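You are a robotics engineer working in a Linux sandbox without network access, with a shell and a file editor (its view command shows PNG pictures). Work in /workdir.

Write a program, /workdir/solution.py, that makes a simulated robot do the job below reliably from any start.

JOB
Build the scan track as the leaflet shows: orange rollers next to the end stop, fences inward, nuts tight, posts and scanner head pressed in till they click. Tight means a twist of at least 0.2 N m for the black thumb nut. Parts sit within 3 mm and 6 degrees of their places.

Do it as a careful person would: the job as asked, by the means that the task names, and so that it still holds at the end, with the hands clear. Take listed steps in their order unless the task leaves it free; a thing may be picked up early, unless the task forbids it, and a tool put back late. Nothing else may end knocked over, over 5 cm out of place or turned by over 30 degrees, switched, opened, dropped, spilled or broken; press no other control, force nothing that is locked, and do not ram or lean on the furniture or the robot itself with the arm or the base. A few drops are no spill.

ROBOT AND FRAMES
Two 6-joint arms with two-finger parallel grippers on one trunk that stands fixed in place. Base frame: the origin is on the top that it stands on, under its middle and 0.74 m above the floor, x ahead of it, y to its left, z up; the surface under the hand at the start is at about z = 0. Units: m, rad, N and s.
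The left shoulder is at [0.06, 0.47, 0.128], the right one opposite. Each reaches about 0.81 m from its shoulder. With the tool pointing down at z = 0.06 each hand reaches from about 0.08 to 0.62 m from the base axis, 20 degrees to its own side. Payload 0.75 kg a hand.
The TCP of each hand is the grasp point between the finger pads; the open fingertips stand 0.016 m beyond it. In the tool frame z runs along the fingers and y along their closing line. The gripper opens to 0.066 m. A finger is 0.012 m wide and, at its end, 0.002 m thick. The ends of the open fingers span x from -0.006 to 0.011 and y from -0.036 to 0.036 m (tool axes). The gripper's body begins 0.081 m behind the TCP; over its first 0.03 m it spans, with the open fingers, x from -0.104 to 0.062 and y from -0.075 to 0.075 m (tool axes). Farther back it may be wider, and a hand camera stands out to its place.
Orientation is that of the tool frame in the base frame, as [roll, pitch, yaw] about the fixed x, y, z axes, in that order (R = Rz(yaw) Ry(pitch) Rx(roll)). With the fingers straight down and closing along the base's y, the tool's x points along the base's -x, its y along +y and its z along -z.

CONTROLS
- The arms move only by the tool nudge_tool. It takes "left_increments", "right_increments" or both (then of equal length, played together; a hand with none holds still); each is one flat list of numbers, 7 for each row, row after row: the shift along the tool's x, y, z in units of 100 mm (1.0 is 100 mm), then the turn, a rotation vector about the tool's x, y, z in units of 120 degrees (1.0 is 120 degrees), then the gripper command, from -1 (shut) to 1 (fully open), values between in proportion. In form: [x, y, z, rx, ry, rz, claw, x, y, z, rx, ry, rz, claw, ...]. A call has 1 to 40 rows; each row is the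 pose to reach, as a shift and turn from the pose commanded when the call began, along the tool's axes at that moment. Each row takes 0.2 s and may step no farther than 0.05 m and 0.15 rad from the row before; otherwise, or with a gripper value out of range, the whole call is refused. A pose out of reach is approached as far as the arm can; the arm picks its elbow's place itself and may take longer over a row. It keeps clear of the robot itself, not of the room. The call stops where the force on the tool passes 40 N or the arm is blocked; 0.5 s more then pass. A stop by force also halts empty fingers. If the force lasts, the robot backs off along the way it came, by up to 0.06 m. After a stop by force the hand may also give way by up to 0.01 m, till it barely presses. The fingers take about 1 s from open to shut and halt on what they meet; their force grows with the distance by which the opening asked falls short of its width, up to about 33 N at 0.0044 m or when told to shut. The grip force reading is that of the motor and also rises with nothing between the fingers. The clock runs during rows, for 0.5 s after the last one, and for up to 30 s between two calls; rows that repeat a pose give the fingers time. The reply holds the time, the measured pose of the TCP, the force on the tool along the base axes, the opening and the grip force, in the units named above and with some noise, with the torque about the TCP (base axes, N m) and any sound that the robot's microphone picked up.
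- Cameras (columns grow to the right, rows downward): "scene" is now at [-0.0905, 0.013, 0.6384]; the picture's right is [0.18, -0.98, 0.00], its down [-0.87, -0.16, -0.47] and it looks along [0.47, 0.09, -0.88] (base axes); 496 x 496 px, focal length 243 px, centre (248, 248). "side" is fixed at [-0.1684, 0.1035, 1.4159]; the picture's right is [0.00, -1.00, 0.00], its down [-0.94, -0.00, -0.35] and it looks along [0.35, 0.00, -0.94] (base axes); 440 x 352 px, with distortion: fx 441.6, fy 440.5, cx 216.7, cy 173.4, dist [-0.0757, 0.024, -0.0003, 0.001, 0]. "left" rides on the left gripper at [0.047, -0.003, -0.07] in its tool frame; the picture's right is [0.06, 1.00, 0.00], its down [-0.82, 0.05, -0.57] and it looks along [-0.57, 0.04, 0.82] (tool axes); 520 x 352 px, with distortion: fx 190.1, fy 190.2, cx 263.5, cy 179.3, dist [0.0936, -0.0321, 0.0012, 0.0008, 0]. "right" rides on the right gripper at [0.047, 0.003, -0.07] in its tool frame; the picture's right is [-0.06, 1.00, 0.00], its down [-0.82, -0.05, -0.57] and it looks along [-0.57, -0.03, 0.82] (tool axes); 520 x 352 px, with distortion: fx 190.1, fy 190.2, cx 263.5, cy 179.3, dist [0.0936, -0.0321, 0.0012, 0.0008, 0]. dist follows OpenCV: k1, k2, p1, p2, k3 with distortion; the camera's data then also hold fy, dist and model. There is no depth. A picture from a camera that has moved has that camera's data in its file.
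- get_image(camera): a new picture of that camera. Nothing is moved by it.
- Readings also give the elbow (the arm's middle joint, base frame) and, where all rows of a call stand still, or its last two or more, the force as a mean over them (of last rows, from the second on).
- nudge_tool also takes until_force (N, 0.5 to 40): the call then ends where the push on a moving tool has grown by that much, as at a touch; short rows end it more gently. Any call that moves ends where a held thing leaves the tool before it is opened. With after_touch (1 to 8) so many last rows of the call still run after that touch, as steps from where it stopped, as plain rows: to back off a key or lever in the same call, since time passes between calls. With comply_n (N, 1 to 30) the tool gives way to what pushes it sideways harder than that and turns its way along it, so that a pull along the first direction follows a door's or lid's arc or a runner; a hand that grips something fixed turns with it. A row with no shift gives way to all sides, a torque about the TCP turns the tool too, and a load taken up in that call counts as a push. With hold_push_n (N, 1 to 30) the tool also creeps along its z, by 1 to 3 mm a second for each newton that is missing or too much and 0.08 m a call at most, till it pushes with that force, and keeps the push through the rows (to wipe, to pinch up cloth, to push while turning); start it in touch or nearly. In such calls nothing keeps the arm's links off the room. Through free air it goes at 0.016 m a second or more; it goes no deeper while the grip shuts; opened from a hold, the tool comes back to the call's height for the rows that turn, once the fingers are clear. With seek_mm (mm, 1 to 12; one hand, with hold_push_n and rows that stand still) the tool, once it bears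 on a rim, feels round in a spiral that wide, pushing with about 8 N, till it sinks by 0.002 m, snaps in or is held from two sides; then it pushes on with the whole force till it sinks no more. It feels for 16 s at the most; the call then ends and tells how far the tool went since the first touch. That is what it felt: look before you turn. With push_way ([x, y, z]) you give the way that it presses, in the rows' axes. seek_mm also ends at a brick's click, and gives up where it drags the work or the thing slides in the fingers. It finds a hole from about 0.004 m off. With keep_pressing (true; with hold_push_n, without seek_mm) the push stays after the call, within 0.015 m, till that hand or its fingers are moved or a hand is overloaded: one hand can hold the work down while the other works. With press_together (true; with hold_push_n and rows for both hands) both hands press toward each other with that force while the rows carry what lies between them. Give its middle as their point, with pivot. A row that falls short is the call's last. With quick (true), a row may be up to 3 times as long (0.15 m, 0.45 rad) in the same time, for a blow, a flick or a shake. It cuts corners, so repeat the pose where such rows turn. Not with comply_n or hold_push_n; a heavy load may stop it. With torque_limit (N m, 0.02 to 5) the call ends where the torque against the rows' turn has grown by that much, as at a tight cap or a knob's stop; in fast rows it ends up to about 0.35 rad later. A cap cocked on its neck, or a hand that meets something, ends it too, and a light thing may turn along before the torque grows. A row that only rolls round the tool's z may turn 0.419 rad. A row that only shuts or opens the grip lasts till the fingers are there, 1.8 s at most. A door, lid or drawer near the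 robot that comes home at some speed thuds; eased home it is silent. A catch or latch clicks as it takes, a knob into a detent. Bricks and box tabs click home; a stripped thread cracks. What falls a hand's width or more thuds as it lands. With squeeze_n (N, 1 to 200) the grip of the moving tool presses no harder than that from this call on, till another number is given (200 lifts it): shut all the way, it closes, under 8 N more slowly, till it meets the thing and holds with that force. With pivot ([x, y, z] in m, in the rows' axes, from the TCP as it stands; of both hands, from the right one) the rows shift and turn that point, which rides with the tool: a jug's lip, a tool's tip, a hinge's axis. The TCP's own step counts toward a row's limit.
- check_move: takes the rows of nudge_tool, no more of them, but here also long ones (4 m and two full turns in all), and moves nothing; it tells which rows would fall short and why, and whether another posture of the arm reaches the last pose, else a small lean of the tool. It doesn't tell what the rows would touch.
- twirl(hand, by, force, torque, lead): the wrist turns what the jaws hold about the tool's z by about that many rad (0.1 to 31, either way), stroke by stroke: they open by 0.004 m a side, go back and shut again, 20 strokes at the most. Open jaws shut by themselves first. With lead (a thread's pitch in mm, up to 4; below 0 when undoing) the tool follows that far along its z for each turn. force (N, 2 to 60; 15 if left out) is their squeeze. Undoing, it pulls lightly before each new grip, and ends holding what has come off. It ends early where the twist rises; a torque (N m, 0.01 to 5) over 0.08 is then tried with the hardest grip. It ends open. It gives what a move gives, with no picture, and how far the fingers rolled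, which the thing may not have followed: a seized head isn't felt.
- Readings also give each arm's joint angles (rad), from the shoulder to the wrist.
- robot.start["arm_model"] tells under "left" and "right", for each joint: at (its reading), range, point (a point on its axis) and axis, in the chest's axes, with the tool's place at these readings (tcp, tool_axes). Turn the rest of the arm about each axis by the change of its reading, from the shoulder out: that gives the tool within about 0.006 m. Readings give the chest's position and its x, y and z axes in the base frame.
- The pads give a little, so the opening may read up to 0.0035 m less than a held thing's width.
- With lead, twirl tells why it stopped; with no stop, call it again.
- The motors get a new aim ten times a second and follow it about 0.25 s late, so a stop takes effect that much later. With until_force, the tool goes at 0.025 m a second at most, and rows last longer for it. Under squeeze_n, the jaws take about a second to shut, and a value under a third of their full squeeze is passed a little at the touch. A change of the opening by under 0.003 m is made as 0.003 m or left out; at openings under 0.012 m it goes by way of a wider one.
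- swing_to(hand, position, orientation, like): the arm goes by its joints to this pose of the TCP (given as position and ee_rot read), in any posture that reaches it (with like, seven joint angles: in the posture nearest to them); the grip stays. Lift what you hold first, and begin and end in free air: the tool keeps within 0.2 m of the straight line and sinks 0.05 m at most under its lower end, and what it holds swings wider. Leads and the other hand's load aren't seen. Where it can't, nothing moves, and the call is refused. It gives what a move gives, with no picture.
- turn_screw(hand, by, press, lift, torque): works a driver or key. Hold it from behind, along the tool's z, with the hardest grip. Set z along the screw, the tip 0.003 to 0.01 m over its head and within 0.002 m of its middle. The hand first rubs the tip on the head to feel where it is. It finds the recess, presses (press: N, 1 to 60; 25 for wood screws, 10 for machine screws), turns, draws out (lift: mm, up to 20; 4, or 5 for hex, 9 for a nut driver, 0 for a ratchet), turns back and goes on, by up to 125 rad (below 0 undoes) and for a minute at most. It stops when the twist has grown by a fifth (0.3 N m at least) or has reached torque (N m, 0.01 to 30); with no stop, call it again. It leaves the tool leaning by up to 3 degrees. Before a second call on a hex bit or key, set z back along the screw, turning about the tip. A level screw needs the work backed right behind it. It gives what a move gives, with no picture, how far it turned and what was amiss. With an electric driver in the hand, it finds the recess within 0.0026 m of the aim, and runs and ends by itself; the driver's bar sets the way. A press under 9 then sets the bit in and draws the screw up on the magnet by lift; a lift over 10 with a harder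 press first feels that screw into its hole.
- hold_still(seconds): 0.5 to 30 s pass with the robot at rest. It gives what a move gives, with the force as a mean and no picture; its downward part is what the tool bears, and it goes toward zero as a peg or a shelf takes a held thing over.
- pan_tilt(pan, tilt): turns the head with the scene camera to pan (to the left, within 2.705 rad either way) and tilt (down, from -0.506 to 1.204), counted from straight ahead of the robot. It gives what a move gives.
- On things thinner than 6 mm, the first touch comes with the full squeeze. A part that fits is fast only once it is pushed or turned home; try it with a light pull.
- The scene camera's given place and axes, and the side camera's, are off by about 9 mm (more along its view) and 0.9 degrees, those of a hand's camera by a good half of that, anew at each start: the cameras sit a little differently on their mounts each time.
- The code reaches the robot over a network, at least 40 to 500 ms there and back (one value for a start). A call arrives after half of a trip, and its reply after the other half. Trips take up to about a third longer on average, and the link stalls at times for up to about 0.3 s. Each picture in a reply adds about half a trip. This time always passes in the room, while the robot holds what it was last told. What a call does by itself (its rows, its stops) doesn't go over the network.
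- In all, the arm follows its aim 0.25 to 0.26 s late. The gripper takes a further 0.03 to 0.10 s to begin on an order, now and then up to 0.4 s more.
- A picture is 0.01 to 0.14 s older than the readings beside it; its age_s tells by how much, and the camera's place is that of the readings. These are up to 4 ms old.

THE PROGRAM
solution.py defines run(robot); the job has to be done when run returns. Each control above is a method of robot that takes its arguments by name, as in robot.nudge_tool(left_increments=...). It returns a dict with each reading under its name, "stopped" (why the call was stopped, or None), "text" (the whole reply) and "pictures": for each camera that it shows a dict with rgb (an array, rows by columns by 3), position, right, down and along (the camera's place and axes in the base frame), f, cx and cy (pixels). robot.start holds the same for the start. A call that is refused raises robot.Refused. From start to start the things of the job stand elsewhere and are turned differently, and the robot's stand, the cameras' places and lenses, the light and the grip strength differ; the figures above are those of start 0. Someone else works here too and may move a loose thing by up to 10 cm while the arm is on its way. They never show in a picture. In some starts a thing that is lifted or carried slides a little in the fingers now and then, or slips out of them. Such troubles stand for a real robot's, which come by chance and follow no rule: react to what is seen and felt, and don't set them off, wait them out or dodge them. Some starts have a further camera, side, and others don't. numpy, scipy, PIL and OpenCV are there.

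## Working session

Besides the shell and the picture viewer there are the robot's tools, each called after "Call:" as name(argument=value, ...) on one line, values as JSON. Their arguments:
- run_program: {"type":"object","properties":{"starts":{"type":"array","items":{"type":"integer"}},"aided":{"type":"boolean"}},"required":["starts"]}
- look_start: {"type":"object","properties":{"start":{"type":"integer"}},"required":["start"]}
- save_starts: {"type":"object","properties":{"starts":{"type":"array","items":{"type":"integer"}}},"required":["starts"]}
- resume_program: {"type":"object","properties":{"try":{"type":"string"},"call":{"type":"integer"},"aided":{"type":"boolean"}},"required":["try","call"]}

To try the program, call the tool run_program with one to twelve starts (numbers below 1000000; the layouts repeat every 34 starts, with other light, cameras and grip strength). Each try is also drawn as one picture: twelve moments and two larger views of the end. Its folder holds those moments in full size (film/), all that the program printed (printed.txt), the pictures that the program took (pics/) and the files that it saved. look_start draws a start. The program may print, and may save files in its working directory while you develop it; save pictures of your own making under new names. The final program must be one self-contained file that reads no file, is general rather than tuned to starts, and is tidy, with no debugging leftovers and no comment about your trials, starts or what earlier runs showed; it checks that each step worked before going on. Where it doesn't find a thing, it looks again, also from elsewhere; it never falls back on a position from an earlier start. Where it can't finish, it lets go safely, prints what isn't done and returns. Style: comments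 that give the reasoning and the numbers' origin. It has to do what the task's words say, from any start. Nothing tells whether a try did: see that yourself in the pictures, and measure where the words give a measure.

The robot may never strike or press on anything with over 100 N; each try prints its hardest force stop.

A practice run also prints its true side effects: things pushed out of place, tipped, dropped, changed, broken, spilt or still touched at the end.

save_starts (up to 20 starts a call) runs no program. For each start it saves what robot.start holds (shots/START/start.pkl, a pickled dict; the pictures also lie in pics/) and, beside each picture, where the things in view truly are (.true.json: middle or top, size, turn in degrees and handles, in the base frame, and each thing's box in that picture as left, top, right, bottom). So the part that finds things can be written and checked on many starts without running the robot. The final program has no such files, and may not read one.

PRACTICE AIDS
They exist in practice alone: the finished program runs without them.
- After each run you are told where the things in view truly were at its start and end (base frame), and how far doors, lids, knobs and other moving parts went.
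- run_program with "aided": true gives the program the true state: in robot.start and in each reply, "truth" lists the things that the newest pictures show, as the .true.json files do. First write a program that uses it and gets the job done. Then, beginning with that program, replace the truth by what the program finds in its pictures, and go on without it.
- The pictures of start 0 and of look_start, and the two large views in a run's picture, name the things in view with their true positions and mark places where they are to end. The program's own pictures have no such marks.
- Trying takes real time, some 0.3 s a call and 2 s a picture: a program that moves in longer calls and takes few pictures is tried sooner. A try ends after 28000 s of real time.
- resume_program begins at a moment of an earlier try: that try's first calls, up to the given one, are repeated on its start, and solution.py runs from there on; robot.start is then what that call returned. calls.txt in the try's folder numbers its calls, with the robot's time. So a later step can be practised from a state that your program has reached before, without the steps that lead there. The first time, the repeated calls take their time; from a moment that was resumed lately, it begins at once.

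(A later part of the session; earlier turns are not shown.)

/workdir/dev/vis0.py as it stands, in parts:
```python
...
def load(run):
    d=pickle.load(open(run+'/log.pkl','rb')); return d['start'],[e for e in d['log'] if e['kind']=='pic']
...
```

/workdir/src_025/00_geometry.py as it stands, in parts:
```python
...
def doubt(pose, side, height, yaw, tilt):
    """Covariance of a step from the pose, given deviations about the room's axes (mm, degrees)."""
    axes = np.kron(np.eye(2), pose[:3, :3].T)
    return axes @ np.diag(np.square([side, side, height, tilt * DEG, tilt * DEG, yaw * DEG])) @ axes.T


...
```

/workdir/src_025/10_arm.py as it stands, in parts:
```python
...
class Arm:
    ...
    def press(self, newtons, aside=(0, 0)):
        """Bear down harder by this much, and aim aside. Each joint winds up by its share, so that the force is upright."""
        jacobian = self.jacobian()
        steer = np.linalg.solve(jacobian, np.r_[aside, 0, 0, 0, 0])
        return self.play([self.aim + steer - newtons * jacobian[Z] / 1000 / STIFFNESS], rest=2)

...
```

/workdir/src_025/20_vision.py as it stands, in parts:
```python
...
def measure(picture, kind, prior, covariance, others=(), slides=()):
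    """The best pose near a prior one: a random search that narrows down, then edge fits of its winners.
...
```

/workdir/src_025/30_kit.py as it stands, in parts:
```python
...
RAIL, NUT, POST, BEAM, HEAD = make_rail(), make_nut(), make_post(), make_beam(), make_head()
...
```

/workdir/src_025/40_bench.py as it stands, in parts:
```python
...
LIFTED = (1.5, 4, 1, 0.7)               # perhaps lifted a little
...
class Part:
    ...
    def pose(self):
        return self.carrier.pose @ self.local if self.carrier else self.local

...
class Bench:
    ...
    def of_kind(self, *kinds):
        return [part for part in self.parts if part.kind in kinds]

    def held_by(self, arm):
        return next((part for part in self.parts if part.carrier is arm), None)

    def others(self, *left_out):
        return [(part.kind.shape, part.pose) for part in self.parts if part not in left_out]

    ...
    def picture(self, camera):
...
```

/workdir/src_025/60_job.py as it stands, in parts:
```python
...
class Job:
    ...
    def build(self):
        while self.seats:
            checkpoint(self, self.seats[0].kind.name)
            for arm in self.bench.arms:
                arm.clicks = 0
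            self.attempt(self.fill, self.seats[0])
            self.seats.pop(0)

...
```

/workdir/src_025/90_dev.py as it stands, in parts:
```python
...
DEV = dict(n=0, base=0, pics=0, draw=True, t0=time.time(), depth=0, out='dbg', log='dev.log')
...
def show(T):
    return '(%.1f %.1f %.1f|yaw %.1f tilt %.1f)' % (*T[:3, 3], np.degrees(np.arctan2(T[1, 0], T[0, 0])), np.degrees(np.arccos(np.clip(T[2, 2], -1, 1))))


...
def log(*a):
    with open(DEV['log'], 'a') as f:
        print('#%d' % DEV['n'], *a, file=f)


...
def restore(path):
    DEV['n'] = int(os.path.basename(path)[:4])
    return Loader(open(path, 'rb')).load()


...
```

```bash
cd /workdir && cat src/10_arm.py && cat src/90_dev.py
```

```text
# -------------------------------------------------------------------------------------- arms

# The chain of the arm model in the start readings: each joint's offset from the last, and its axis.
CHAIN = (((0, 0, 0), Z), ((0, 0, 0), Y), ((59.55, 0, 300), Y), ((0, 0, 300), Z), ((0, 0, 0), Y), ((0, 0, 0), Z))
WRIST_TO_TCP = 199.7
UPPER_ARM, FOREARM = np.hypot(59.55, 300), 300.0
STRAIGHT_ELBOW = np.arctan2(59.55, 300)
# Inside the joints' ranges, and off the two singular postures (straight elbow, straight wrist).
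LOWEST_JOINTS = np.array([-2.2, -1.2, STRAIGHT_ELBOW + 0.24, -1.7, 0.3, -2.9])
HIGHEST_JOINTS = np.array([2.2, 1.17, 2.75, 1.7, 2.14, 2.9])
OPEN = 66.0
STIFFNESS = np.array([43, 265, 227, 10, 90, 10])       # N m/rad: each joint's torque against its lag, as measured
# How far an arm differs from its model, as deviations: joint zeros, the foot's shift and tilt,
# and the camera's seat. They follow from the errors that the robot's description states.
ARM_DOUBT = np.array([3 * DEG] * 6 + [5.0] * 3 + [0.5 * DEG] * 2 + [5.0] * 3 + [0.4 * DEG] * 3)
# How far the aim must lead each joint to move it backward or forward, against friction and sag:
# first guesses from the stated sag, and how far every fine move may refine them.
FIRST_LEAD = np.array([[-0.3, -1.3, -1.1, -0.3, -0.2, -0.3], [0.3, -0.2, -0.1, 0.3, 0.2, 0.3]]) * DEG
LEAD_RANGE = np.array([0.7, 2.0, 1.3, 0.7, 0.8, 0.7]) * DEG
CONTACT = 6.0           # N; joint friction alone reads up to about 4


def link_poses(foot, joints):
    """The pose after each joint, and last that of the tool."""
    poses = [foot]
    for index, (offset, axis) in enumerate(CHAIN):
        poses.append(poses[-1] @ shift(*offset) @ turn(axis, joints[..., index]))
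    return poses[1:] + [poses[-1] @ shift(z=WRIST_TO_TCP)]


def solve_joints(foot, tool):
    """The joints for a tool pose, elbow up. Out of reach, the elbow comes out straight."""
    axes = np.tensordot(invert(foot)[:3], tool, (1, -2))       # the tool's axes and place, seen from the foot
    wrist = axes[..., 3] - WRIST_TO_TCP * axes[..., 2]
    waist, out, up = np.arctan2(wrist[1], wrist[0]), np.hypot(wrist[0], wrist[1]), wrist[2]
    bend = np.arccos(np.clip((out ** 2 + up ** 2 - UPPER_ARM ** 2 - FOREARM ** 2) / (2 * UPPER_ARM * FOREARM), -1, 1))
    lean = np.arctan2(out, up) - np.arctan2(FOREARM * np.sin(bend), UPPER_ARM + FOREARM * np.cos(bend))
    # Undo the waist's turn and the forearm's slope; what is left is the wrist's.
    cos, sin = np.cos(waist)[..., None], np.sin(waist)[..., None]
    ahead, y = cos * axes[0] + sin * axes[1], cos * axes[1] - sin * axes[0]
    cos, sin = np.cos(lean + bend)[..., None], np.sin(lean + bend)[..., None]
    x, z = cos * ahead - sin * axes[2], sin * ahead + cos * axes[2]
    return np.stack([waist, lean - STRAIGHT_ELBOW, bend + STRAIGHT_ELBOW, np.arctan2(y[..., 2], x[..., 2]),
                     np.arccos(np.clip(z[..., 2], -1, 1)), np.arctan2(z[..., 1], -z[..., 0])], -1)


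def camera_pose(data):
    left, _, right = np.linalg.svd(np.array([data["right"], data["down"], data["along"]]).T)
    pose = shift(*(1000 * np.array(data["position"])))
    pose[:3, :3] = left @ right
    return pose


class Arm:
    """One arm. "Joints" are always as the motors read them; "tool" and "camera" are true poses."""

    def __init__(self, robot, hand):
        self.robot, self.hand = robot, hand
        self.side = 1 if hand == "left" else -1
        chest = np.array(robot.start["chest position"])
        self.foot = shift(*(1000 * (chest + robot.start["arm_model"][hand]["point"][1])))
        self.error = np.zeros(len(ARM_DOUBT))
        self.clicks = 0                     # how many were heard in this step while this arm moved
        self.read(robot.start)
        self.mount = invert(self.read_pose) @ camera_pose(robot.start["pictures"][hand])
        self.aim = self.joints.copy()       # the commanded joints, from which rows are counted
        self.aim_known, self.stopped = False, None
        self.opening = OPEN                 # the commanded opening
        self.lead = FIRST_LEAD.copy()
        # Waist turned outward and hand high: clear of the work, the other arm and the head's view.
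        self.parking = np.array([0.3 * self.side, -0.2, 1.75, 0.0, 1.6, 0.0])

    def read(self, reply):
        self.reply = reply
        self.clicks += len(re.findall("heard:.*(snap|click)", reply.get("text", "")))
        self.read_pose = shift(*(1000 * np.array(reply[self.hand + "_position"])))
        self.read_pose[:3, :3] = Rotation.from_euler("xyz", reply[self.hand + "_ee_rot"]).as_matrix()
        self.joints = solve_joints(self.foot, self.read_pose)
        self.gap = 1000 * reply[self.hand + "_finger_gap"]
        self.force = np.array(reply.get(self.hand + "_mean force", reply[self.hand + "_contact_force"]))
        self.twist = -np.dot(reply[self.hand + "_torque"], self.read_pose[:3, Z])       # N m against a forward roll

    def true_foot(self, error):
        return self.foot @ from_step(np.r_[error[6:11], 0])

    def links(self, joints, error=None):
        error = self.error if error is None else error
        return link_poses(self.true_foot(error), joints + error[:6])

    def tool(self, joints=None):
        return self.links(self.joints if joints is None else joints)[-1]

    @property
    def pose(self):
        return self.tool()

    def camera(self, joints=None, error=None):
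        error = self.error if error is None else error
        return self.links(self.joints if joints is None else joints, error)[-1] @ self.mount @ from_step(error[11:])

    def solve(self, tool):
        """The joints that put the tool at a pose, and whether they are allowed."""
        true = solve_joints(self.true_foot(self.error), tool)
        joints = true - self.error[:6]
        allowed = ((joints >= LOWEST_JOINTS) & (joints <= HIGHEST_JOINTS)).all(-1)
        return joints, allowed & (true[..., 2] > STRAIGHT_ELBOW + 0.1)

    def solve_leaning(self, tool):
        """The joints for the TCP's place, with the tool leant toward the shoulder as far as need be."""
        way = tool[:3, 3] - self.foot[:3, 3]
        pivot = shift(*tool[:3, 3]) @ turn(Z, np.arctan2(way[1], way[0]))
        joints, allowed = self.solve(pivot @ turn(Y, -np.arange(60) * DEG) @ invert(pivot) @ tool)
        return joints[allowed.argmax()] if allowed.any() else None

    def own_room(self, joints):
        """The robot stops the fingers' slide 103 mm from a point 105 mm over the arm's foot; how far off that is."""
        point = apply(invert(link_poses(self.foot, joints)[-1]), np.r_[self.foot[:2, 3], 105][None])[..., 0, :]
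        return norm(np.maximum(np.abs(point - [0, 0, -96]) - [35, 75, 15], 0)) - 103

    def jacobian(self):
        poses = self.links(self.joints)
        axes = np.array([pose[:3, axis] for pose, (_, axis) in zip(poses, CHAIN)])
        levers = poses[-1][:3, 3] - np.array([pose[:3, 3] for pose in poses[:-1]])
        return np.hstack([np.cross(axes, levers), axes]).T

    def play(self, aims, rest=1, pace=1.0, **options):
        """Command the joints through these aims and rest there for some rows; False if it was stopped."""
        rows = []
        for start, end in zip([self.aim] + list(aims), aims):
            for count in itertools.count(1):
                joints = np.linspace(start, end, count + 1)
                tools = link_poses(self.foot, joints)[-1]
                steps = step_between(tools[:-1], tools[1:])
                # A row may step 50 mm and 0.15 rad.
                if norm(steps[:, :3]).max() < 47 * pace and norm(steps[:, 3:]).max() < 0.145 * pace:
                    break
            rows.extend(joints[1:])
        rows.extend([rows[-1]] * rest)
        for first in range(0, len(rows), 40):
            joints = np.array([self.aim] + rows[first:first + 40])
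            tools = link_poses(self.foot, joints)[-1]
            steps = step_between(tools[0], tools[1:]) / np.repeat([100, 120 * DEG], 3)
            increments = np.c_[steps, np.full(len(steps), 2 * self.opening / OPEN - 1)]
            if not self.nudge(increments, joints[-1], **options):
                return False
        return True

    def nudge(self, rows, aim, **options):
        try:
            self.read(self.robot.nudge_tool(**{self.hand + "_increments": rows.ravel().tolist()}, **options))
        except self.robot.Refused as refusal:
            raise Trouble(f"a move of the {self.hand} arm was refused: {refusal}") from None
        self.aim = aim
        self.stopped = self.reply["stopped"] or ("out of reach" if "out of reach" in self.reply["text"] else None)
        if self.stopped:
            self.aim, self.aim_known = self.joints.copy(), False     # the command now lies about where the tool is
        return not self.stopped

    def roll(self, wrist, step=0.41, **options):
        """Turn only the last joint, to this angle; False if it was stopped. Such a row may turn 0.419 rad."""
        angle = wrist - self.aim[5]
        rows = np.zeros((min(int(abs(angle) / step) + 2, 40), 7))
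        rows[:, 5] = np.minimum(np.arange(1, len(rows) + 1) / (len(rows) - 1), 1) * angle / (120 * DEG)
        rows[:, 6] = 2 * self.opening / OPEN - 1
        return self.nudge(rows, np.r_[self.aim[:5], wrist], **options)

    def press(self, newtons, aside=(0, 0)):
        """Bear down harder by this much, and aim aside. Each joint winds up by its share, so that the force is upright."""
        jacobian = self.jacobian()
        steer = np.linalg.solve(jacobian, np.r_[aside, 0, 0, 0, 0])
        return self.play([self.aim + steer - newtons * jacobian[Z] / 1000 / STIFFNESS], rest=2)

    def relax(self):
        self.play([self.joints + self.lead.mean(0)])

    def fix_aim(self):
        """In free air, make the commanded pose known again: only swing_to takes an absolute one."""
        if not self.aim_known:
            aim = np.clip(self.joints + self.lead.mean(0), LOWEST_JOINTS, HIGHEST_JOINTS)
            tool = link_poses(self.foot, aim)[-1]
            like = np.insert(aim * [-self.side, 1, 1, -self.side, 1, -self.side], 2, 0)
            try:
                self.read(self.robot.swing_to(
                    hand=self.hand, position=(tool[:3, 3] / 1000).tolist(),
                    orientation=Rotation.from_matrix(tool[:3, :3]).as_euler("xyz").tolist(), like=like.tolist()))
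            except self.robot.Refused:
                return
            self.aim, self.aim_known = aim, not self.reply["stopped"]

    def sweep(self, path, pace):
        """A coarse move through free air."""
        # Each corner is given twice, or the arm would cut it.
        if not self.play(np.repeat(path, 2, 0) + self.lead.mean(0), 0, pace):
            raise Trouble(f"the {self.hand} arm was stopped on its way: {self.stopped}")

    def glide(self, tool, learn=True, rest=1, **options):
        """A fine, straight move. The aim leads each joint by its friction; False if it was stopped."""
        start = self.tool()
        way = step_between(start, tool)
        count = int(max(norm(way[:3]) / 12, norm(way[3:]) / 0.05)) + 1
        path, _ = self.solve(start @ from_step(np.linspace(0, 1, count + 1)[1:, None] * way))
        if np.abs(path[-1] - self.joints).max() > 1.0 or apart(self.tool(path[-1]), tool) > 3:
            raise Trouble(f"the {self.hand} arm cannot reach on in a straight line")
        travel = path[-1] - self.joints
        forward, each = (travel > 0).astype(int), np.arange(6)
        moving = np.abs(travel) > 0.06 * DEG      # less than this the motors do not resolve
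        lead = np.where(moving, self.lead[forward, each], np.clip(self.aim - self.joints, *self.lead))
        if not self.play(list(path + lead), rest, **options):
            return False
        if learn and self.force[Z] < CONTACT:       # a hand that bears on something tells nothing of friction
            short = np.clip(np.where(moving, path[-1] - self.joints, 0), -DEG, DEG)
            self.lead[forward, each] += 0.7 * short
            self.lead[1 - forward, each] += 0.3 * short
            self.lead = np.clip(np.sort(self.lead, 0), FIRST_LEAD - LEAD_RANGE, FIRST_LEAD + LEAD_RANGE)
        return True

    def retreat(self, tool):
        """Glide toward a pose, but only as far as the elbow stays bent."""
        poses = self.pose @ from_step(np.linspace(0, 1, 11)[:, None] * step_between(self.pose, tool))
        bent = self.solve(poses)[0][:, 2] + self.error[2] > STRAIGHT_ELBOW + 0.1
        return self.glide(poses[np.flatnonzero(bent).max(initial=0)], learn=False)

    def settle(self, tool, points=np.zeros((1, 3)), within=0.8, tries=4):
        """Glide to a pose until some points on the tool are over their places, or it is stopped; gives the worst miss."""
        for _ in range(tries):
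            self.glide(tool)
            miss = max(apply(self.tool(), points) - apply(tool, points), key=lambda each: norm(each[:2]))
            if self.stopped or (norm(miss[:2]) < within and abs(miss[Z]) < 2 * within):
                break
        return miss

    def set_fingers(self, opening):
        self.opening = float(np.clip(opening, 0, OPEN))
        return self.play([self.aim])

    def grips(self, width):
        """Whether the fingers are shut on something of this width. The pads give by up to 3.5 mm."""
        return self.opening == 0 and -4.5 < self.gap - width < 1.5


# ================================================================ development hooks (not in the final file)
import pickle, os, time, sys, traceback, glob
np.set_printoptions(suppress=True, precision=2, linewidth=200)
DEV = dict(n=0, base=0, pics=0, draw=True, t0=time.time(), depth=0, out='dbg', log='dev.log')
KINDS = {name: value for name, value in list(globals().items()) if isinstance(value, Kind)}


def show(T):
    return '(%.1f %.1f %.1f|yaw %.1f tilt %.1f)' % (*T[:3, 3], np.degrees(np.arctan2(T[1, 0], T[0, 0])), np.degrees(np.arccos(np.clip(T[2, 2], -1, 1))))


def show6(s):
    return '[%.1f %.1f %.1f|%.1f %.1f %.1f]' % (*s[:3], *np.degrees(s[3:]))


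def log(*a):
    with open(DEV['log'], 'a') as f:
        print('#%d' % DEV['n'], *a, file=f)


class Logged:
    def __init__(self, robot):
        self._r, self.start, self.Refused = robot, robot.start, robot.Refused
        self._f = open('log.pkl', 'wb')
        pickle.dump(('start', None, robot.start), self._f)

    def __getattr__(self, name):
        def call(**kw):
            DEV['n'] += 1
            try:
                r = getattr(self._r, name)(**kw)
            except self.Refused as e:
                log('REFUSED', name, e)
                pickle.dump((name, kw, str(e)), self._f)
                raise
            s = dict(r)
            if s.get('pictures'):
                s['pictures'] = {c: dict(p, rgb=cv2.imencode('.png', p['rgb'])[1]) for c, p in s['pictures'].items()}
            pickle.dump((name, kw, s), self._f)
            self._f.flush()
            if r.get('stopped'):
                log('STOPPED', name, r['stopped'])
            extra = [l for l in r.get('text', '').splitlines() if 'joints allow a turn' not in l and not l.startswith(('stops so far', 'stopped in', 'left_', 'right_', 't:', 'chest', 'head pan'))]
            if extra and name != 'get_image':
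                log('TEXT', name, ' | '.join(extra))
            return r
        return call


_measure, _detect = measure, detect


def overlay(picture, kind, prior, fit, others):
    k = 2
    im = picture.rgb.copy()
    im[picture.hidden] = im[picture.hidden] // 2 + np.array([25, 0, 25], np.uint8)
    im = cv2.resize(np.ascontiguousarray(im[..., ::-1]), None, fx=k, fy=k, interpolation=cv2.INTER_CUBIC)
    for pose, col in ((prior, (255, 0, 255)), (fit.pose, (0, 255, 0))):
        for u, v in Outline(picture, kind.shape, pose, others).pixels:
            x, y = int(round((u + .5) * k - .5)), int(round((v + .5) * k - .5))
            im[y:y + 1 + (col[1] > 0), x:x + 1 + (col[1] > 0)] = col
    cv2.putText(im, '#%d %s %.2f' % (DEV['n'], kind.name, fit.score), (5, 20), 0, 0.7, (0, 255, 255), 2)
    os.makedirs(DEV['out'], exist_ok=True)
    name = '%s/%04d_%s' % (DEV['out'], DEV['n'], kind.name.split()[-1])
    name += '_%d' % len(glob.glob(name + '*'))
    cv2.imwrite(name + '.jpg', im, [cv2.IMWRITE_JPEG_QUALITY, 92])


def measure(picture, kind, prior, covariance, others=(), slides=()):
    fit = _measure(picture, kind, prior, covariance, others, slides)
    if not DEV['depth']:
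        names = {id(k.shape): n for n, k in KINDS.items()}
        with open('cases.pkl', 'ab') as f:
            pickle.dump(dict(n=DEV['n'], kind=names[id(kind.shape)], camera=picture.pose, hidden=cv2.imencode('.png', picture.hidden.astype(np.uint8))[1], grey=picture.grey,
                             prior=prior, covariance=covariance, others=[(names[id(a)], b) for a, b in others], slide=slides, pose=fit.pose, support=fit.support, by=sys._getframe(2).f_code.co_name), f)
        sd = np.sqrt(np.diag(np.linalg.inv(fit.information + np.linalg.inv(covariance))))
        log('  fit', kind.name, show(fit.pose), 'moved', show6(step_between(prior, fit.pose)), 'sd', show6(sd), 'score %.2f' % fit.score, fit.support, 'col %.2f' % colour_score(picture, kind, fit.pose))
        if DEV['draw']:
            overlay(picture, kind, prior, fit, others)
    return fit


def detect(picture, kind, rests, count, *more):
    DEV['depth'] += 1
    fits = _detect(picture, kind, rests, count, *more)
    DEV['depth'] -= 1
    log('  detect', kind.name, count, *['%s %.2f col %.2f' % (show(f.pose), f.support.mean(), f.colour) for f in fits])
    return fits


class Saver(pickle.Pickler):
    def persistent_id(self, obj):
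        if isinstance(obj, Kind):
            return next(n for n, k in KINDS.items() if k is obj)
        if isinstance(obj, Logged) or obj is DEV.get('robot', self):
            return 'robot'
        if isinstance(obj, type) and obj.__name__ in ('Arm', 'Part', 'Bench', 'Shape', 'Job', 'Move', 'Site'):
            return 'class ' + obj.__name__


class Loader(pickle.Unpickler):
    def persistent_load(self, pid):
        return DEV['robot'] if pid == 'robot' else globals()[pid[6:]] if pid.startswith('class ') else KINDS[pid]


def checkpoint(obj, tag=''):
    os.makedirs('ck', exist_ok=True)
    with open('ck/%04d.pkl' % DEV['n'], 'wb') as f:
        Saver(f).dump(obj)
    log('CHECKPOINT', tag, 'real %.0f s' % (time.time() - DEV['t0']))


def restore(path):
    DEV['n'] = int(os.path.basename(path)[:4])
    return Loader(open(path, 'rb')).load()


_run = globals().get('run')


def run(robot):
    robot = DEV['robot'] = Logged(robot)
    try:
        globals().get('experiment', _run)(robot)
    except Exception:
        log(traceback.format_exc())
        print(traceback.format_exc()[-500:])
    log('END real %.0f s' % (time.time() - DEV['t0']))
```

```bash
cd /workdir && cat tools/raw.py | head -30; python3 tools/raw.py 3 1 025_start186/869 025_start186/879 025_start186/881 025_start186/892 025_start186/894 025_start186/906
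```

```text
# raw.py cols scale run/n:x0:y0:x1:y1 ... -> view/a.png (brightened raw crops with pixel ticks)
import sys,pickle,cv2,numpy as np
cols,sc=int(sys.argv[1]),int(sys.argv[2]); req=[]
for a in sys.argv[3:]:
    n,*box=a.split(':')
    if '/' in n: run,n=n.split('/')
    req.append((run,int(n),[int(b) for b in box] or [0,0,9999,9999]))
D={}
for run in {r[0] for r in req}:
    want={r[1] for r in req if r[0]==run}; f=open(f'/workdir/runs/{run}/log.pkl','rb')
    for n in range(max(want)+1):
        name,kw,r=pickle.load(f)
        if n in want: D[run,n]=cv2.imdecode(r['pictures'][kw['camera']]['rgb'],1)[...,::-1]
ims=[]
for run,n,(x0,y0,x1,y1) in req:
    im=D[run,n][y0:y1,x0:x1].astype(float); im=np.clip(255*(im/np.percentile(im,99.5))**.7,0,255).astype(np.uint8)
    im=cv2.resize(im,None,fx=sc,fy=sc,interpolation=cv2.INTER_CUBIC); cv2.putText(im,str(n),(3,16),0,.6,(0,255,255),2); ims.append(im)
h=max(i.shape[0] for i in ims);w=max(i.shape[1] for i in ims)
ims=[np.pad(i,((0,h-i.shape[0]),(0,w-i.shape[1]),(0,0))) for i in ims]
while len(ims)%cols: ims.append(np.zeros_like(ims[0]))
cv2.imwrite('/workdir/view/a.png',np.vstack([np.hstack(ims[i:i+cols]) for i in range(0,len(ims),cols)]))
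```

View /workdir/view/a.png

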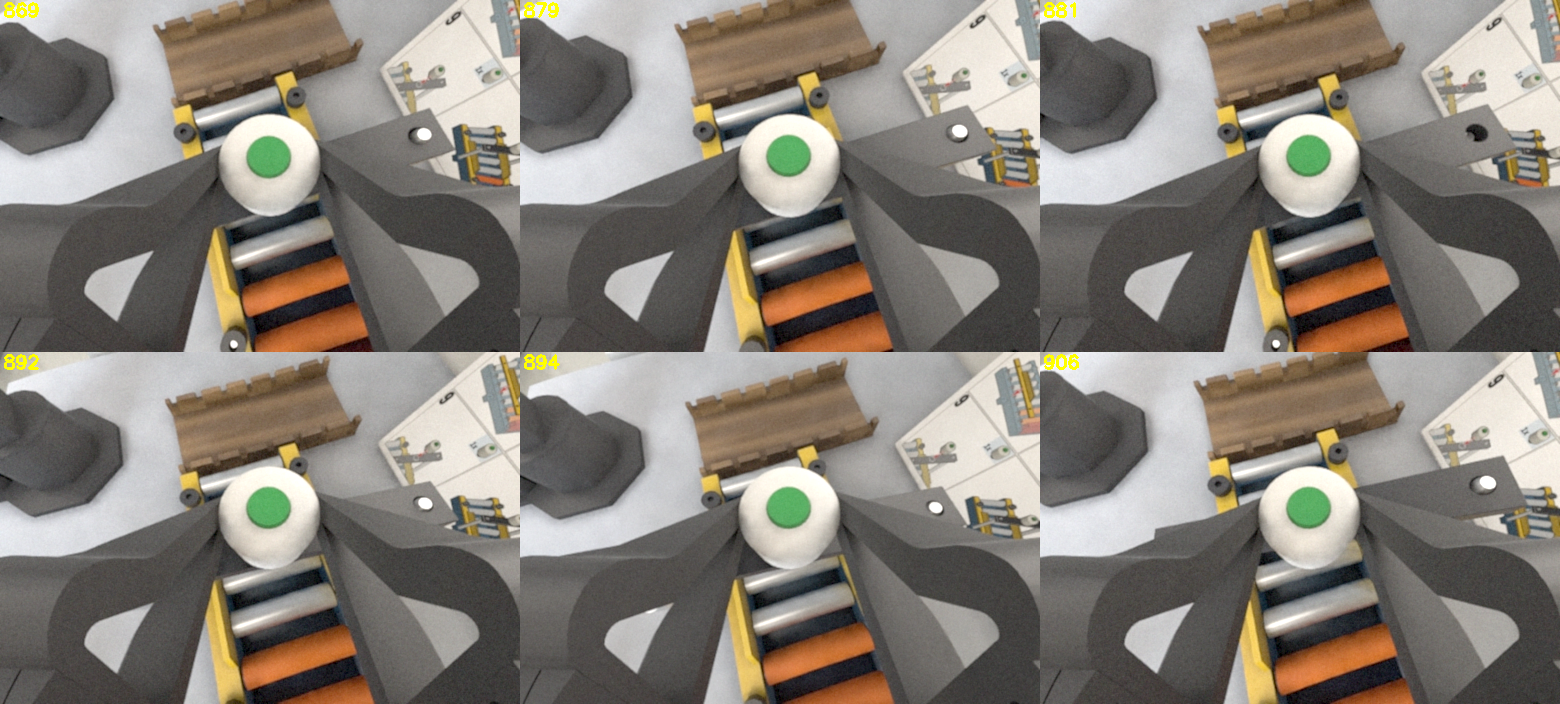

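```bash
cd /workdir
cat > dev/e_resume.py <<'E'


class Switch(Exception):
    pass


class Replayed:
    """Gives the recorded replies up to the resumed call, then the live robot's."""
    def __init__(self, live, run, hook):
        self.live, self.start, self.Refused, self.hook = live, live.start, live.Refused, hook
        f, self.log = open('../%s/log.pkl' % run, 'rb'), []
        while True:
            name, kw, r = pickle.load(f)
            self.log.append((name, kw, r))
            if name != 'get_image' and isinstance(r, dict) and abs(r.get('t', -1) - live.start['t']) < 0.6 and len(self.log) > 1:
                break
        self.last = len(self.log) - 1

    def __getattr__(self, name):
        def call(**kw):
            if DEV['n'] >= self.last:
                if self.hook:
                    self.hook = False
                    raise Switch
                return getattr(self.live, name)(**kw)
            DEV['n'] += 1
            was, _, r = self.log[DEV['n']]
            assert was == name, (DEV['n'], was, name)
            for p in (r.get('pictures') or {}).values():
                p['rgb'] = cv2.imdecode(p['rgb'], 1)
            return r
        return call


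def resumed(robot, hook=False):
    run = SOURCES[int(os.getcwd().split('start')[-1].split('_')[0])]
    DEV['robot'] = again = Replayed(robot, run, hook)
    job = restore(max(p for p in glob.glob('../%s/ck/*.pkl' % run) if int(os.path.basename(p)[:4]) <= again.last))
    log('REPLAY to', again.last)
    return job


SOURCES = {186: '025_start186', 177: '025_start177', 138: '024_start138', 203: '025_start203'}
E
cat > dev/e_x1.py <<'E'


def look(job, arm, tag):
    part = job.bench.held_by(arm) or job.bench.of_kind(HEAD)[0]
    pic = job.bench.picture(arm.hand)
    beam = job.bench.of_kind(BEAM)[0]
    fit = measure(pic, BEAM, beam.pose, doubt(beam.pose, *LIFTED), job.bench.others(beam))
    fit2 = measure(pic, HEAD, part.pose, doubt(part.pose, *LIFTED), job.bench.others(part))
    print(tag, 'beam', show(fit.pose), '%.2f' % fit.score, 'head', show(fit2.pose), '%.2f' % fit2.score)


def experiment(robot):
    job = resumed(robot, True)
    try:
        job.build()
    except Switch:
        pass
    arm = next(a for a in job.bench.arms if job.bench.held_by(a))
    start = arm.pose
    print('start', show(job.bench.held_by(arm).pose), arm.force)
    for k in range(6):
        arm.press(4)
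        print('press', arm.pose[:3, 3] - start[:3, 3], arm.force, arm.gap, arm.clicks)
        if k % 2:
            look(job, arm, 'pressed')
        if arm.stopped or arm.clicks:
            break
E
python3 build.py dev/e_resume.py dev/e_x1.py; grep -n "LIFTED\|^STEADY\|^ASKEW\|^JUST_SEEN" src/40_bench.py; sed -n 878,882p runs/025_start186/calls.txt | cut -c1-150; tools/lg.sh 024_start138 900 990 120 | grep -v " fit " | head -40
```

```text
2256 lines
9:JUST_SEEN = (2, 1.5, 1.5, 0.4)          # just measured or set down
10:ASKEW = (5, 5, 4, 4)                    # perhaps caught on an edge
11:LIFTED = (1.5, 4, 1, 0.7)               # perhaps lifted a little
13:STEADY = (1, 0.5, 0.3, 0.1)             # the frame, once the arms are calibrated on it
878 1474.7 s nudge_tool
879 1474.8 s get_image
880 1476.6 s nudge_tool
881 1476.6 s get_image
882 1478.9 s nudge_tool
#900   down 20.0 [-0.68 -0.02 19.44] [3.3 5.5 0.1]
#901   down 16.0 [ 0.16  0.42 18.35] [ 3.   5.7 -0.7]
#902   down 12.0 [ 0.68  1.   15.86] [3.3 5.2 1.7]
#903   down 8.0 [ 0.55  1.05 14.98] [2.4 4.5 4.3]
#904   down 4.0 [ 0.58  1.01 14.88] [-3.7 -4.9 10.5]
#907   down 25.0 [-1.06 -1.47 22.17] [-3.  -5.8 -3.2]
#910   down 20.0 [ 0.93  0.67 19.06] [-2.9 -4.9 -3.6]
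#911   down 16.0 [ 0.75  1.99 16.08] [3.3 6.1 0.5]
#912   down 12.0 [ 0.55  1.83 15.62] [2.8 5.7 1.6]
#913   down 8.0 [ 0.63  1.61 15.21] [ 0.2  1.8 11. ]
#916   down 25.0 [-1.56  0.41 24.21] [-2.8 -4.7 -2.4]
#918   down 20.0 [ 0.87  0.15 20.11] [-0.3  1.  -0.3]
#919   down 16.0 [-0.03 -1.45 14.19] [4.  6.2 0.8]
#920   down 12.0 [-0.67 -1.03 10.29] [-1.8 -3.2 -1. ]
#921   down 8.0 [-0.58 -0.96  7.19] [0.  0.2 0. ]
#922   down 4.0 [-0.46 -0.75  2.78] [ 0.5 -0.2  1.2]
#923   down 0.0 [-0.01 -0.47 -0.11] [1.7 4.8 1.2]
#924   down -4.0 [ 0.   -0.51 -0.01] [2.5 3.5 3.9]
#925   down -8.0 [ 0.1  -0.4   0.02] [-0.4  0.  12.2]
#926   misfit 1.2 -0.0
#931   misfit 1.3 -0.4
#931 RESULT beam [-0.5 1.1 -0.4|0.1 -0.0 -0.1]
#931 CHECKPOINT scanner head real 2169 s
#931 PLAN scanner head right cost 0.5 final True (551.8 -351.0 35.7|yaw -63.5 tilt 170.0) (333.5 -33.5 189.2|yaw -143.3 
#936   pick 24 [ 0.7  -0.15  1.15] [-0.7 -0.2  1.5]
#937   pick 10 [0.67 0.47 1.  ] [ 1.4 -0.3  1.6]
#938   pick 0 [-0.76 -0.99 -1.98] [ 1.5 -0.4  0.8]
#939   closed 40.5 32.8 [-0.3 1.5 2.3|-0.2 -0.2 -0.4] [-0.97 -0.38  2.28]
#940   lifted 40.5 [ 0.8  0.2 -2.4]
#943   down 25.0 [-0.92 -1.03 25.97] [3.8 6.4 0.9]
#944   down 20.0 [-0.33 -0.86 18.02] [-2.9 -5.1 -3.3]
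#945   down 16.0 [ 1.2   1.86 15.76] [ 2.2  3.4 -1.1]
#946   down 12.0 [ 1.34  2.   12.57] [2.9 5.8 2.1]
#947   down 8.0 [ 0.36  1.13 10.52] [3.7 3.5 2.2]
#948   down 4.0 [ 0.34  1.17 10.52] [-2.2 -4.4  7. ]
#949   down 0.0 [ 0.35  1.   10.23] [-2.1 -2.7 12.2]
#950   misfit 0.9 10.7
#953   down 25.0 [ 1.07 -0.24 23.58] [-4.  -5.4 -4.1]
#956   down 20.0 [-0.32 -0.31 20.07] [ 1.7  3.9 -1.3]
#957   down 16.0 [ 0.24  0.33 17.52] [3.9 6.2 3.9]
```

Call:
resume_program(try="025_start186", call=877)

```text
start 186: the program ran to its end; ended at 1485 s after 6 calls; force stops 0; side effects: track eye is still touched; picture: runs/026_start186/film.png
truly, at the start (base frame, m): track frame middle [0.36, 0.159, 0.03], turned -89.0 degrees; steel roller middle [0.278, 0.44, 0.024], turned 180.0 degrees; steel roller middle [0.368, 0.44, 0.024], turned 0.0 degrees; steel roller middle [0.416, 0.44, 0.024], turned 180.0 degrees; steel roller middle [0.506, 0.44, 0.024], turned 0.0 degrees; steel roller middle [0.554, 0.44, 0.024], turned 180.0 degrees; brake roller middle [0.322, 0.44, 0.024], turned 0.0 degrees; brake roller middle [0.46, 0.44, 0.024], turned 0.0 degrees; end stop middle [0.541, -0.194, 0.033], turned 16.0 degrees; guide rail middle [0.521, 0.152, 0.015], turned -90.0 degrees; guide rail middle [0.566, 0.155, 0.015], turned -90.0 degrees; arch beam middle [0.404, -0.222, 0.008], turned -91.0 degrees; black thumb nut middle [0.159, -0.003, 0.007], turned 71.0 degrees; black thumb nut middle [0.171, -0.126, 0.007], turned -157.0 degrees; black thumb nut middle [0.251, -0.071, 0.007], turned 53.0 degrees; black thumb nut middle [0.205, -0.2, 0.007], turned -72.0 degrees
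truly, at the end (base frame, m): track frame middle [0.359, 0.159, 0.03], turned -89.0 degrees; steel roller middle [0.359, 0.223, 0.038], turned -89.0 degrees; steel roller middle [0.358, 0.27, 0.038], turned 91.0 degrees; steel roller middle [0.357, 0.319, 0.038], turned -89.0 degrees; steel roller middle [0.359, 0.174, 0.038], turned 91.0 degrees; steel roller middle [0.359, 0.127, 0.038], turned -89.0 degrees; brake roller middle [0.361, 0.079, 0.038], turned 91.0 degrees; brake roller middle [0.362, 0.03, 0.038], turned 91.0 degrees; end stop middle [0.363, -0.01, 0.04], turned 91.0 degrees; guide rail middle [0.284, 0.173, 0.06], turned -89.0 degrees; guide rail middle [0.435, 0.175, 0.06], turned 91.0 degrees; arch beam middle [0.359, 0.175, 0.155], turned 1.0 degrees; black thumb nut middle [0.434, 0.295, 0.058], turned -168.0 degrees; black thumb nut middle [0.285, 0.053, 0.058], turned 75.0 degrees; black thumb nut middle [0.282, 0.293, 0.058], turned 113.0 degrees; black thumb nut middle [0.437, 0.055, 0.058], turned -95.0 degrees
start (360.0 174.4 175.8|yaw -104.5 tilt 1.3) [-1.2 -4.2  7. ]
press [ 0.19 -0.2  -7.98] [ 0.4  -0.68 10.2 ] 40.300000000000004 0
press [-0.22 -0.04 -8.38] [-0.6  -1.07 12.21] 40.300000000000004 0
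pressed beam (359.0 173.7 146.7|yaw 0.6 tilt 0.7) 0.42 head (358.8 174.3 167.5|yaw -104.2 tilt 1.2) 0.50
press [-0.62 -0.08 -9.11] [ 0.62  1.52 15.65] 40.300000000000004 0
press [ -0.68   0.33 -12.76] [-0.66  0.46 16.34] 40.300000000000004 1
pressed beam (358.6 173.9 146.8|yaw 0.5 tilt 0.7) 0.42 head (358.6 174.3 163.2|yaw -104.0 tilt 2.7) 0.48
```

Call:
resume_program(try="025_start177", call=942)

```text
start 177: the program ran to its end; ended at 1650 s after 9 calls; force stops 0; side effects: track beam is still touched; track eye is still touched; picture: runs/027_start177/film.png
truly, at the start (base frame, m): track frame middle [0.333, 0.012, 0.03], turned -92.0 degrees; steel roller middle [0.278, 0.29, 0.024], turned -180.0 degrees; steel roller middle [0.368, 0.29, 0.024], turned 0.0 degrees; steel roller middle [0.416, 0.29, 0.024], turned -180.0 degrees; steel roller middle [0.506, 0.29, 0.024], turned 0.0 degrees; steel roller middle [0.554, 0.29, 0.024], turned -180.0 degrees; brake roller middle [0.322, 0.29, 0.024], turned 0.0 degrees; brake roller middle [0.46, 0.29, 0.024], turned 0.0 degrees; end stop middle [0.594, -0.39, 0.033], turned 17.0 degrees; guide rail middle [0.499, 0.015, 0.015], turned -94.0 degrees; guide rail middle [0.552, -0.001, 0.015], turned -90.0 degrees; arch beam middle [0.403, -0.39, 0.008], turned -96.0 degrees; black thumb nut middle [0.109, -0.146, 0.007], turned 18.0 degrees; black thumb nut middle [0.112, -0.323, 0.007], turned -17.0 degrees; black thumb nut middle [0.343, -0.219, 0.007], turned -132.0 degrees; black thumb nut middle [0.21, -0.257, 0.007], turned -153.0 degrees
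truly, at the end (base frame, m): track frame middle [0.333, 0.012, 0.03], turned -92.0 degrees; steel roller middle [0.338, 0.171, 0.038], turned -92.0 degrees; steel roller middle [0.336, 0.122, 0.038], turned 89.0 degrees; steel roller middle [0.334, 0.027, 0.038], turned -92.0 degrees; steel roller middle [0.335, 0.074, 0.038], turned -92.0 degrees; steel roller middle [0.333, -0.022, 0.038], turned 88.0 degrees; brake roller middle [0.33, -0.117, 0.038], turned -91.0 degrees; brake roller middle [0.332, -0.069, 0.038], turned 89.0 degrees; end stop middle [0.33, -0.157, 0.04], turned 89.0 degrees; guide rail middle [0.258, 0.029, 0.06], turned -92.0 degrees; guide rail middle [0.41, 0.024, 0.06], turned 89.0 degrees; arch beam middle [0.334, 0.026, 0.155], turned 178.0 degrees; black thumb nut middle [0.406, -0.095, 0.058], turned -82.0 degrees; black thumb nut middle [0.413, 0.145, 0.058], turned -3.0 degrees; black thumb nut middle [0.254, -0.091, 0.057], turned -16.0 degrees; black thumb nut middle [0.261, 0.149, 0.058], turned -65.0 degrees
start (336.4 26.2 177.5|yaw 27.9 tilt 1.4) [-1.4 -1.6  7.6]
press [ 0.12 -1.08  0.11] [ 0.52  2.29 14.08] 40.599999999999994 0
press [-3.4  -2.86 -2.27] [-3.21 -0.8  20.3 ] 40.599999999999994 0
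pressed beam (336.6 25.2 147.0|yaw -2.4 tilt 0.1) 0.41 head (331.1 22.9 172.4|yaw 26.0 tilt 4.4) 0.33
press [ -8.3   -5.94 -13.78] [-5.65 -4.34 22.16] 40.300000000000004 0
press [ -8.39  -6.07 -14.32] [-3.07 -0.32 27.95] 40.300000000000004 0
pressed beam (337.1 25.0 146.7|yaw -2.4 tilt 0.3) 0.36 head (322.5 17.3 163.7|yaw 25.1 tilt 7.3) 0.14
press [ -9.79  -7.39 -20.39] [ 1.14  5.46 29.42] 40.5 0
press [-13.79  -8.07 -28.74] [ 0.95  7.57 30.45] 37.900000000000006 0
pressed beam (335.9 23.2 146.6|yaw -2.2 tilt 0.1) 0.30 head (317.3 16.5 161.3|yaw 23.6 tilt 12.7) 0.23
```

Call:
resume_program(try="024_start138", call=949)

```text
start 138: the program ran to its end; ended at 1698 s after 6 calls; force stops 0; side effects: track eye is still touched; picture: runs/028_start138/film.png
truly, at the start (base frame, m): track frame middle [0.331, -0.05, 0.03], turned -98.0 degrees; steel roller middle [0.278, 0.24, 0.024], turned -180.0 degrees; steel roller middle [0.368, 0.24, 0.024], turned 0.0 degrees; steel roller middle [0.416, 0.24, 0.024], turned -180.0 degrees; steel roller middle [0.506, 0.24, 0.024], turned 0.0 degrees; steel roller middle [0.554, 0.24, 0.024], turned -180.0 degrees; brake roller middle [0.322, 0.24, 0.024], turned 0.0 degrees; brake roller middle [0.46, 0.24, 0.024], turned 0.0 degrees; end stop middle [0.615, -0.461, 0.033], turned 4.0 degrees; guide rail middle [0.519, -0.088, 0.015], turned -91.0 degrees; guide rail middle [0.566, -0.045, 0.015], turned -90.0 degrees; arch beam middle [0.413, -0.557, 0.008], turned 173.0 degrees; black thumb nut middle [0.223, -0.307, 0.007], turned 161.0 degrees; black thumb nut middle [0.391, -0.366, 0.007], turned 98.0 degrees; black thumb nut middle [0.32, -0.311, 0.007], turned 74.0 degrees; black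 thumb nut middle [0.292, -0.388, 0.007], turned 78.0 degrees
truly, at the end (base frame, m): track frame middle [0.331, -0.05, 0.03], turned -99.0 degrees; steel roller middle [0.341, 0.012, 0.038], turned -99.0 degrees; steel roller middle [0.348, 0.06, 0.038], turned 82.0 degrees; steel roller middle [0.355, 0.107, 0.038], turned -98.0 degrees; steel roller middle [0.326, -0.083, 0.038], turned 81.0 degrees; steel roller middle [0.333, -0.036, 0.038], turned 81.0 degrees; brake roller middle [0.313, -0.178, 0.038], turned 81.0 degrees; brake roller middle [0.319, -0.131, 0.038], turned 81.0 degrees; end stop middle [0.307, -0.217, 0.04], turned 81.0 degrees; guide rail middle [0.258, -0.023, 0.06], turned -99.0 degrees; guide rail middle [0.409, -0.046, 0.06], turned 81.0 degrees; arch beam middle [0.334, -0.034, 0.155], turned -9.0 degrees; black thumb nut middle [0.391, -0.165, 0.058], turned -6.0 degrees; black thumb nut middle [0.24, -0.142, 0.058], turned -73.0 degrees; black thumb nut middle [0.276, 0.095, 0.058], turned 167.0 degrees; black thumb nut middle [0.427, 0.072, 0.058], turned -159.0 degrees
start (334.6 -30.3 175.0|yaw 36.6 tilt 0.8) [-2.1 -2.7 12.2]
press [ 0.22 -0.68 -7.  ] [-1.04 -2.72  8.39] 40.5 0
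press [ 0.32 -0.58 -7.42] [-2.24 -5.26 10.78] 40.5 0
pressed beam (334.2 -31.2 146.5|yaw -8.4 tilt 0.5) 0.30 head (335.2 -31.0 167.6|yaw 36.7 tilt 0.6) 0.55
press [ 0.52 -0.57 -8.21] [ 0.25 -1.33 16.17] 40.5 0
press [  0.42  -0.26 -12.04] [-0.54 -3.79 16.19] 40.5 1
pressed beam (334.2 -30.9 146.6|yaw -8.4 tilt 0.6) 0.30 head (335.1 -30.8 163.4|yaw 36.6 tilt 0.8) 0.54
```

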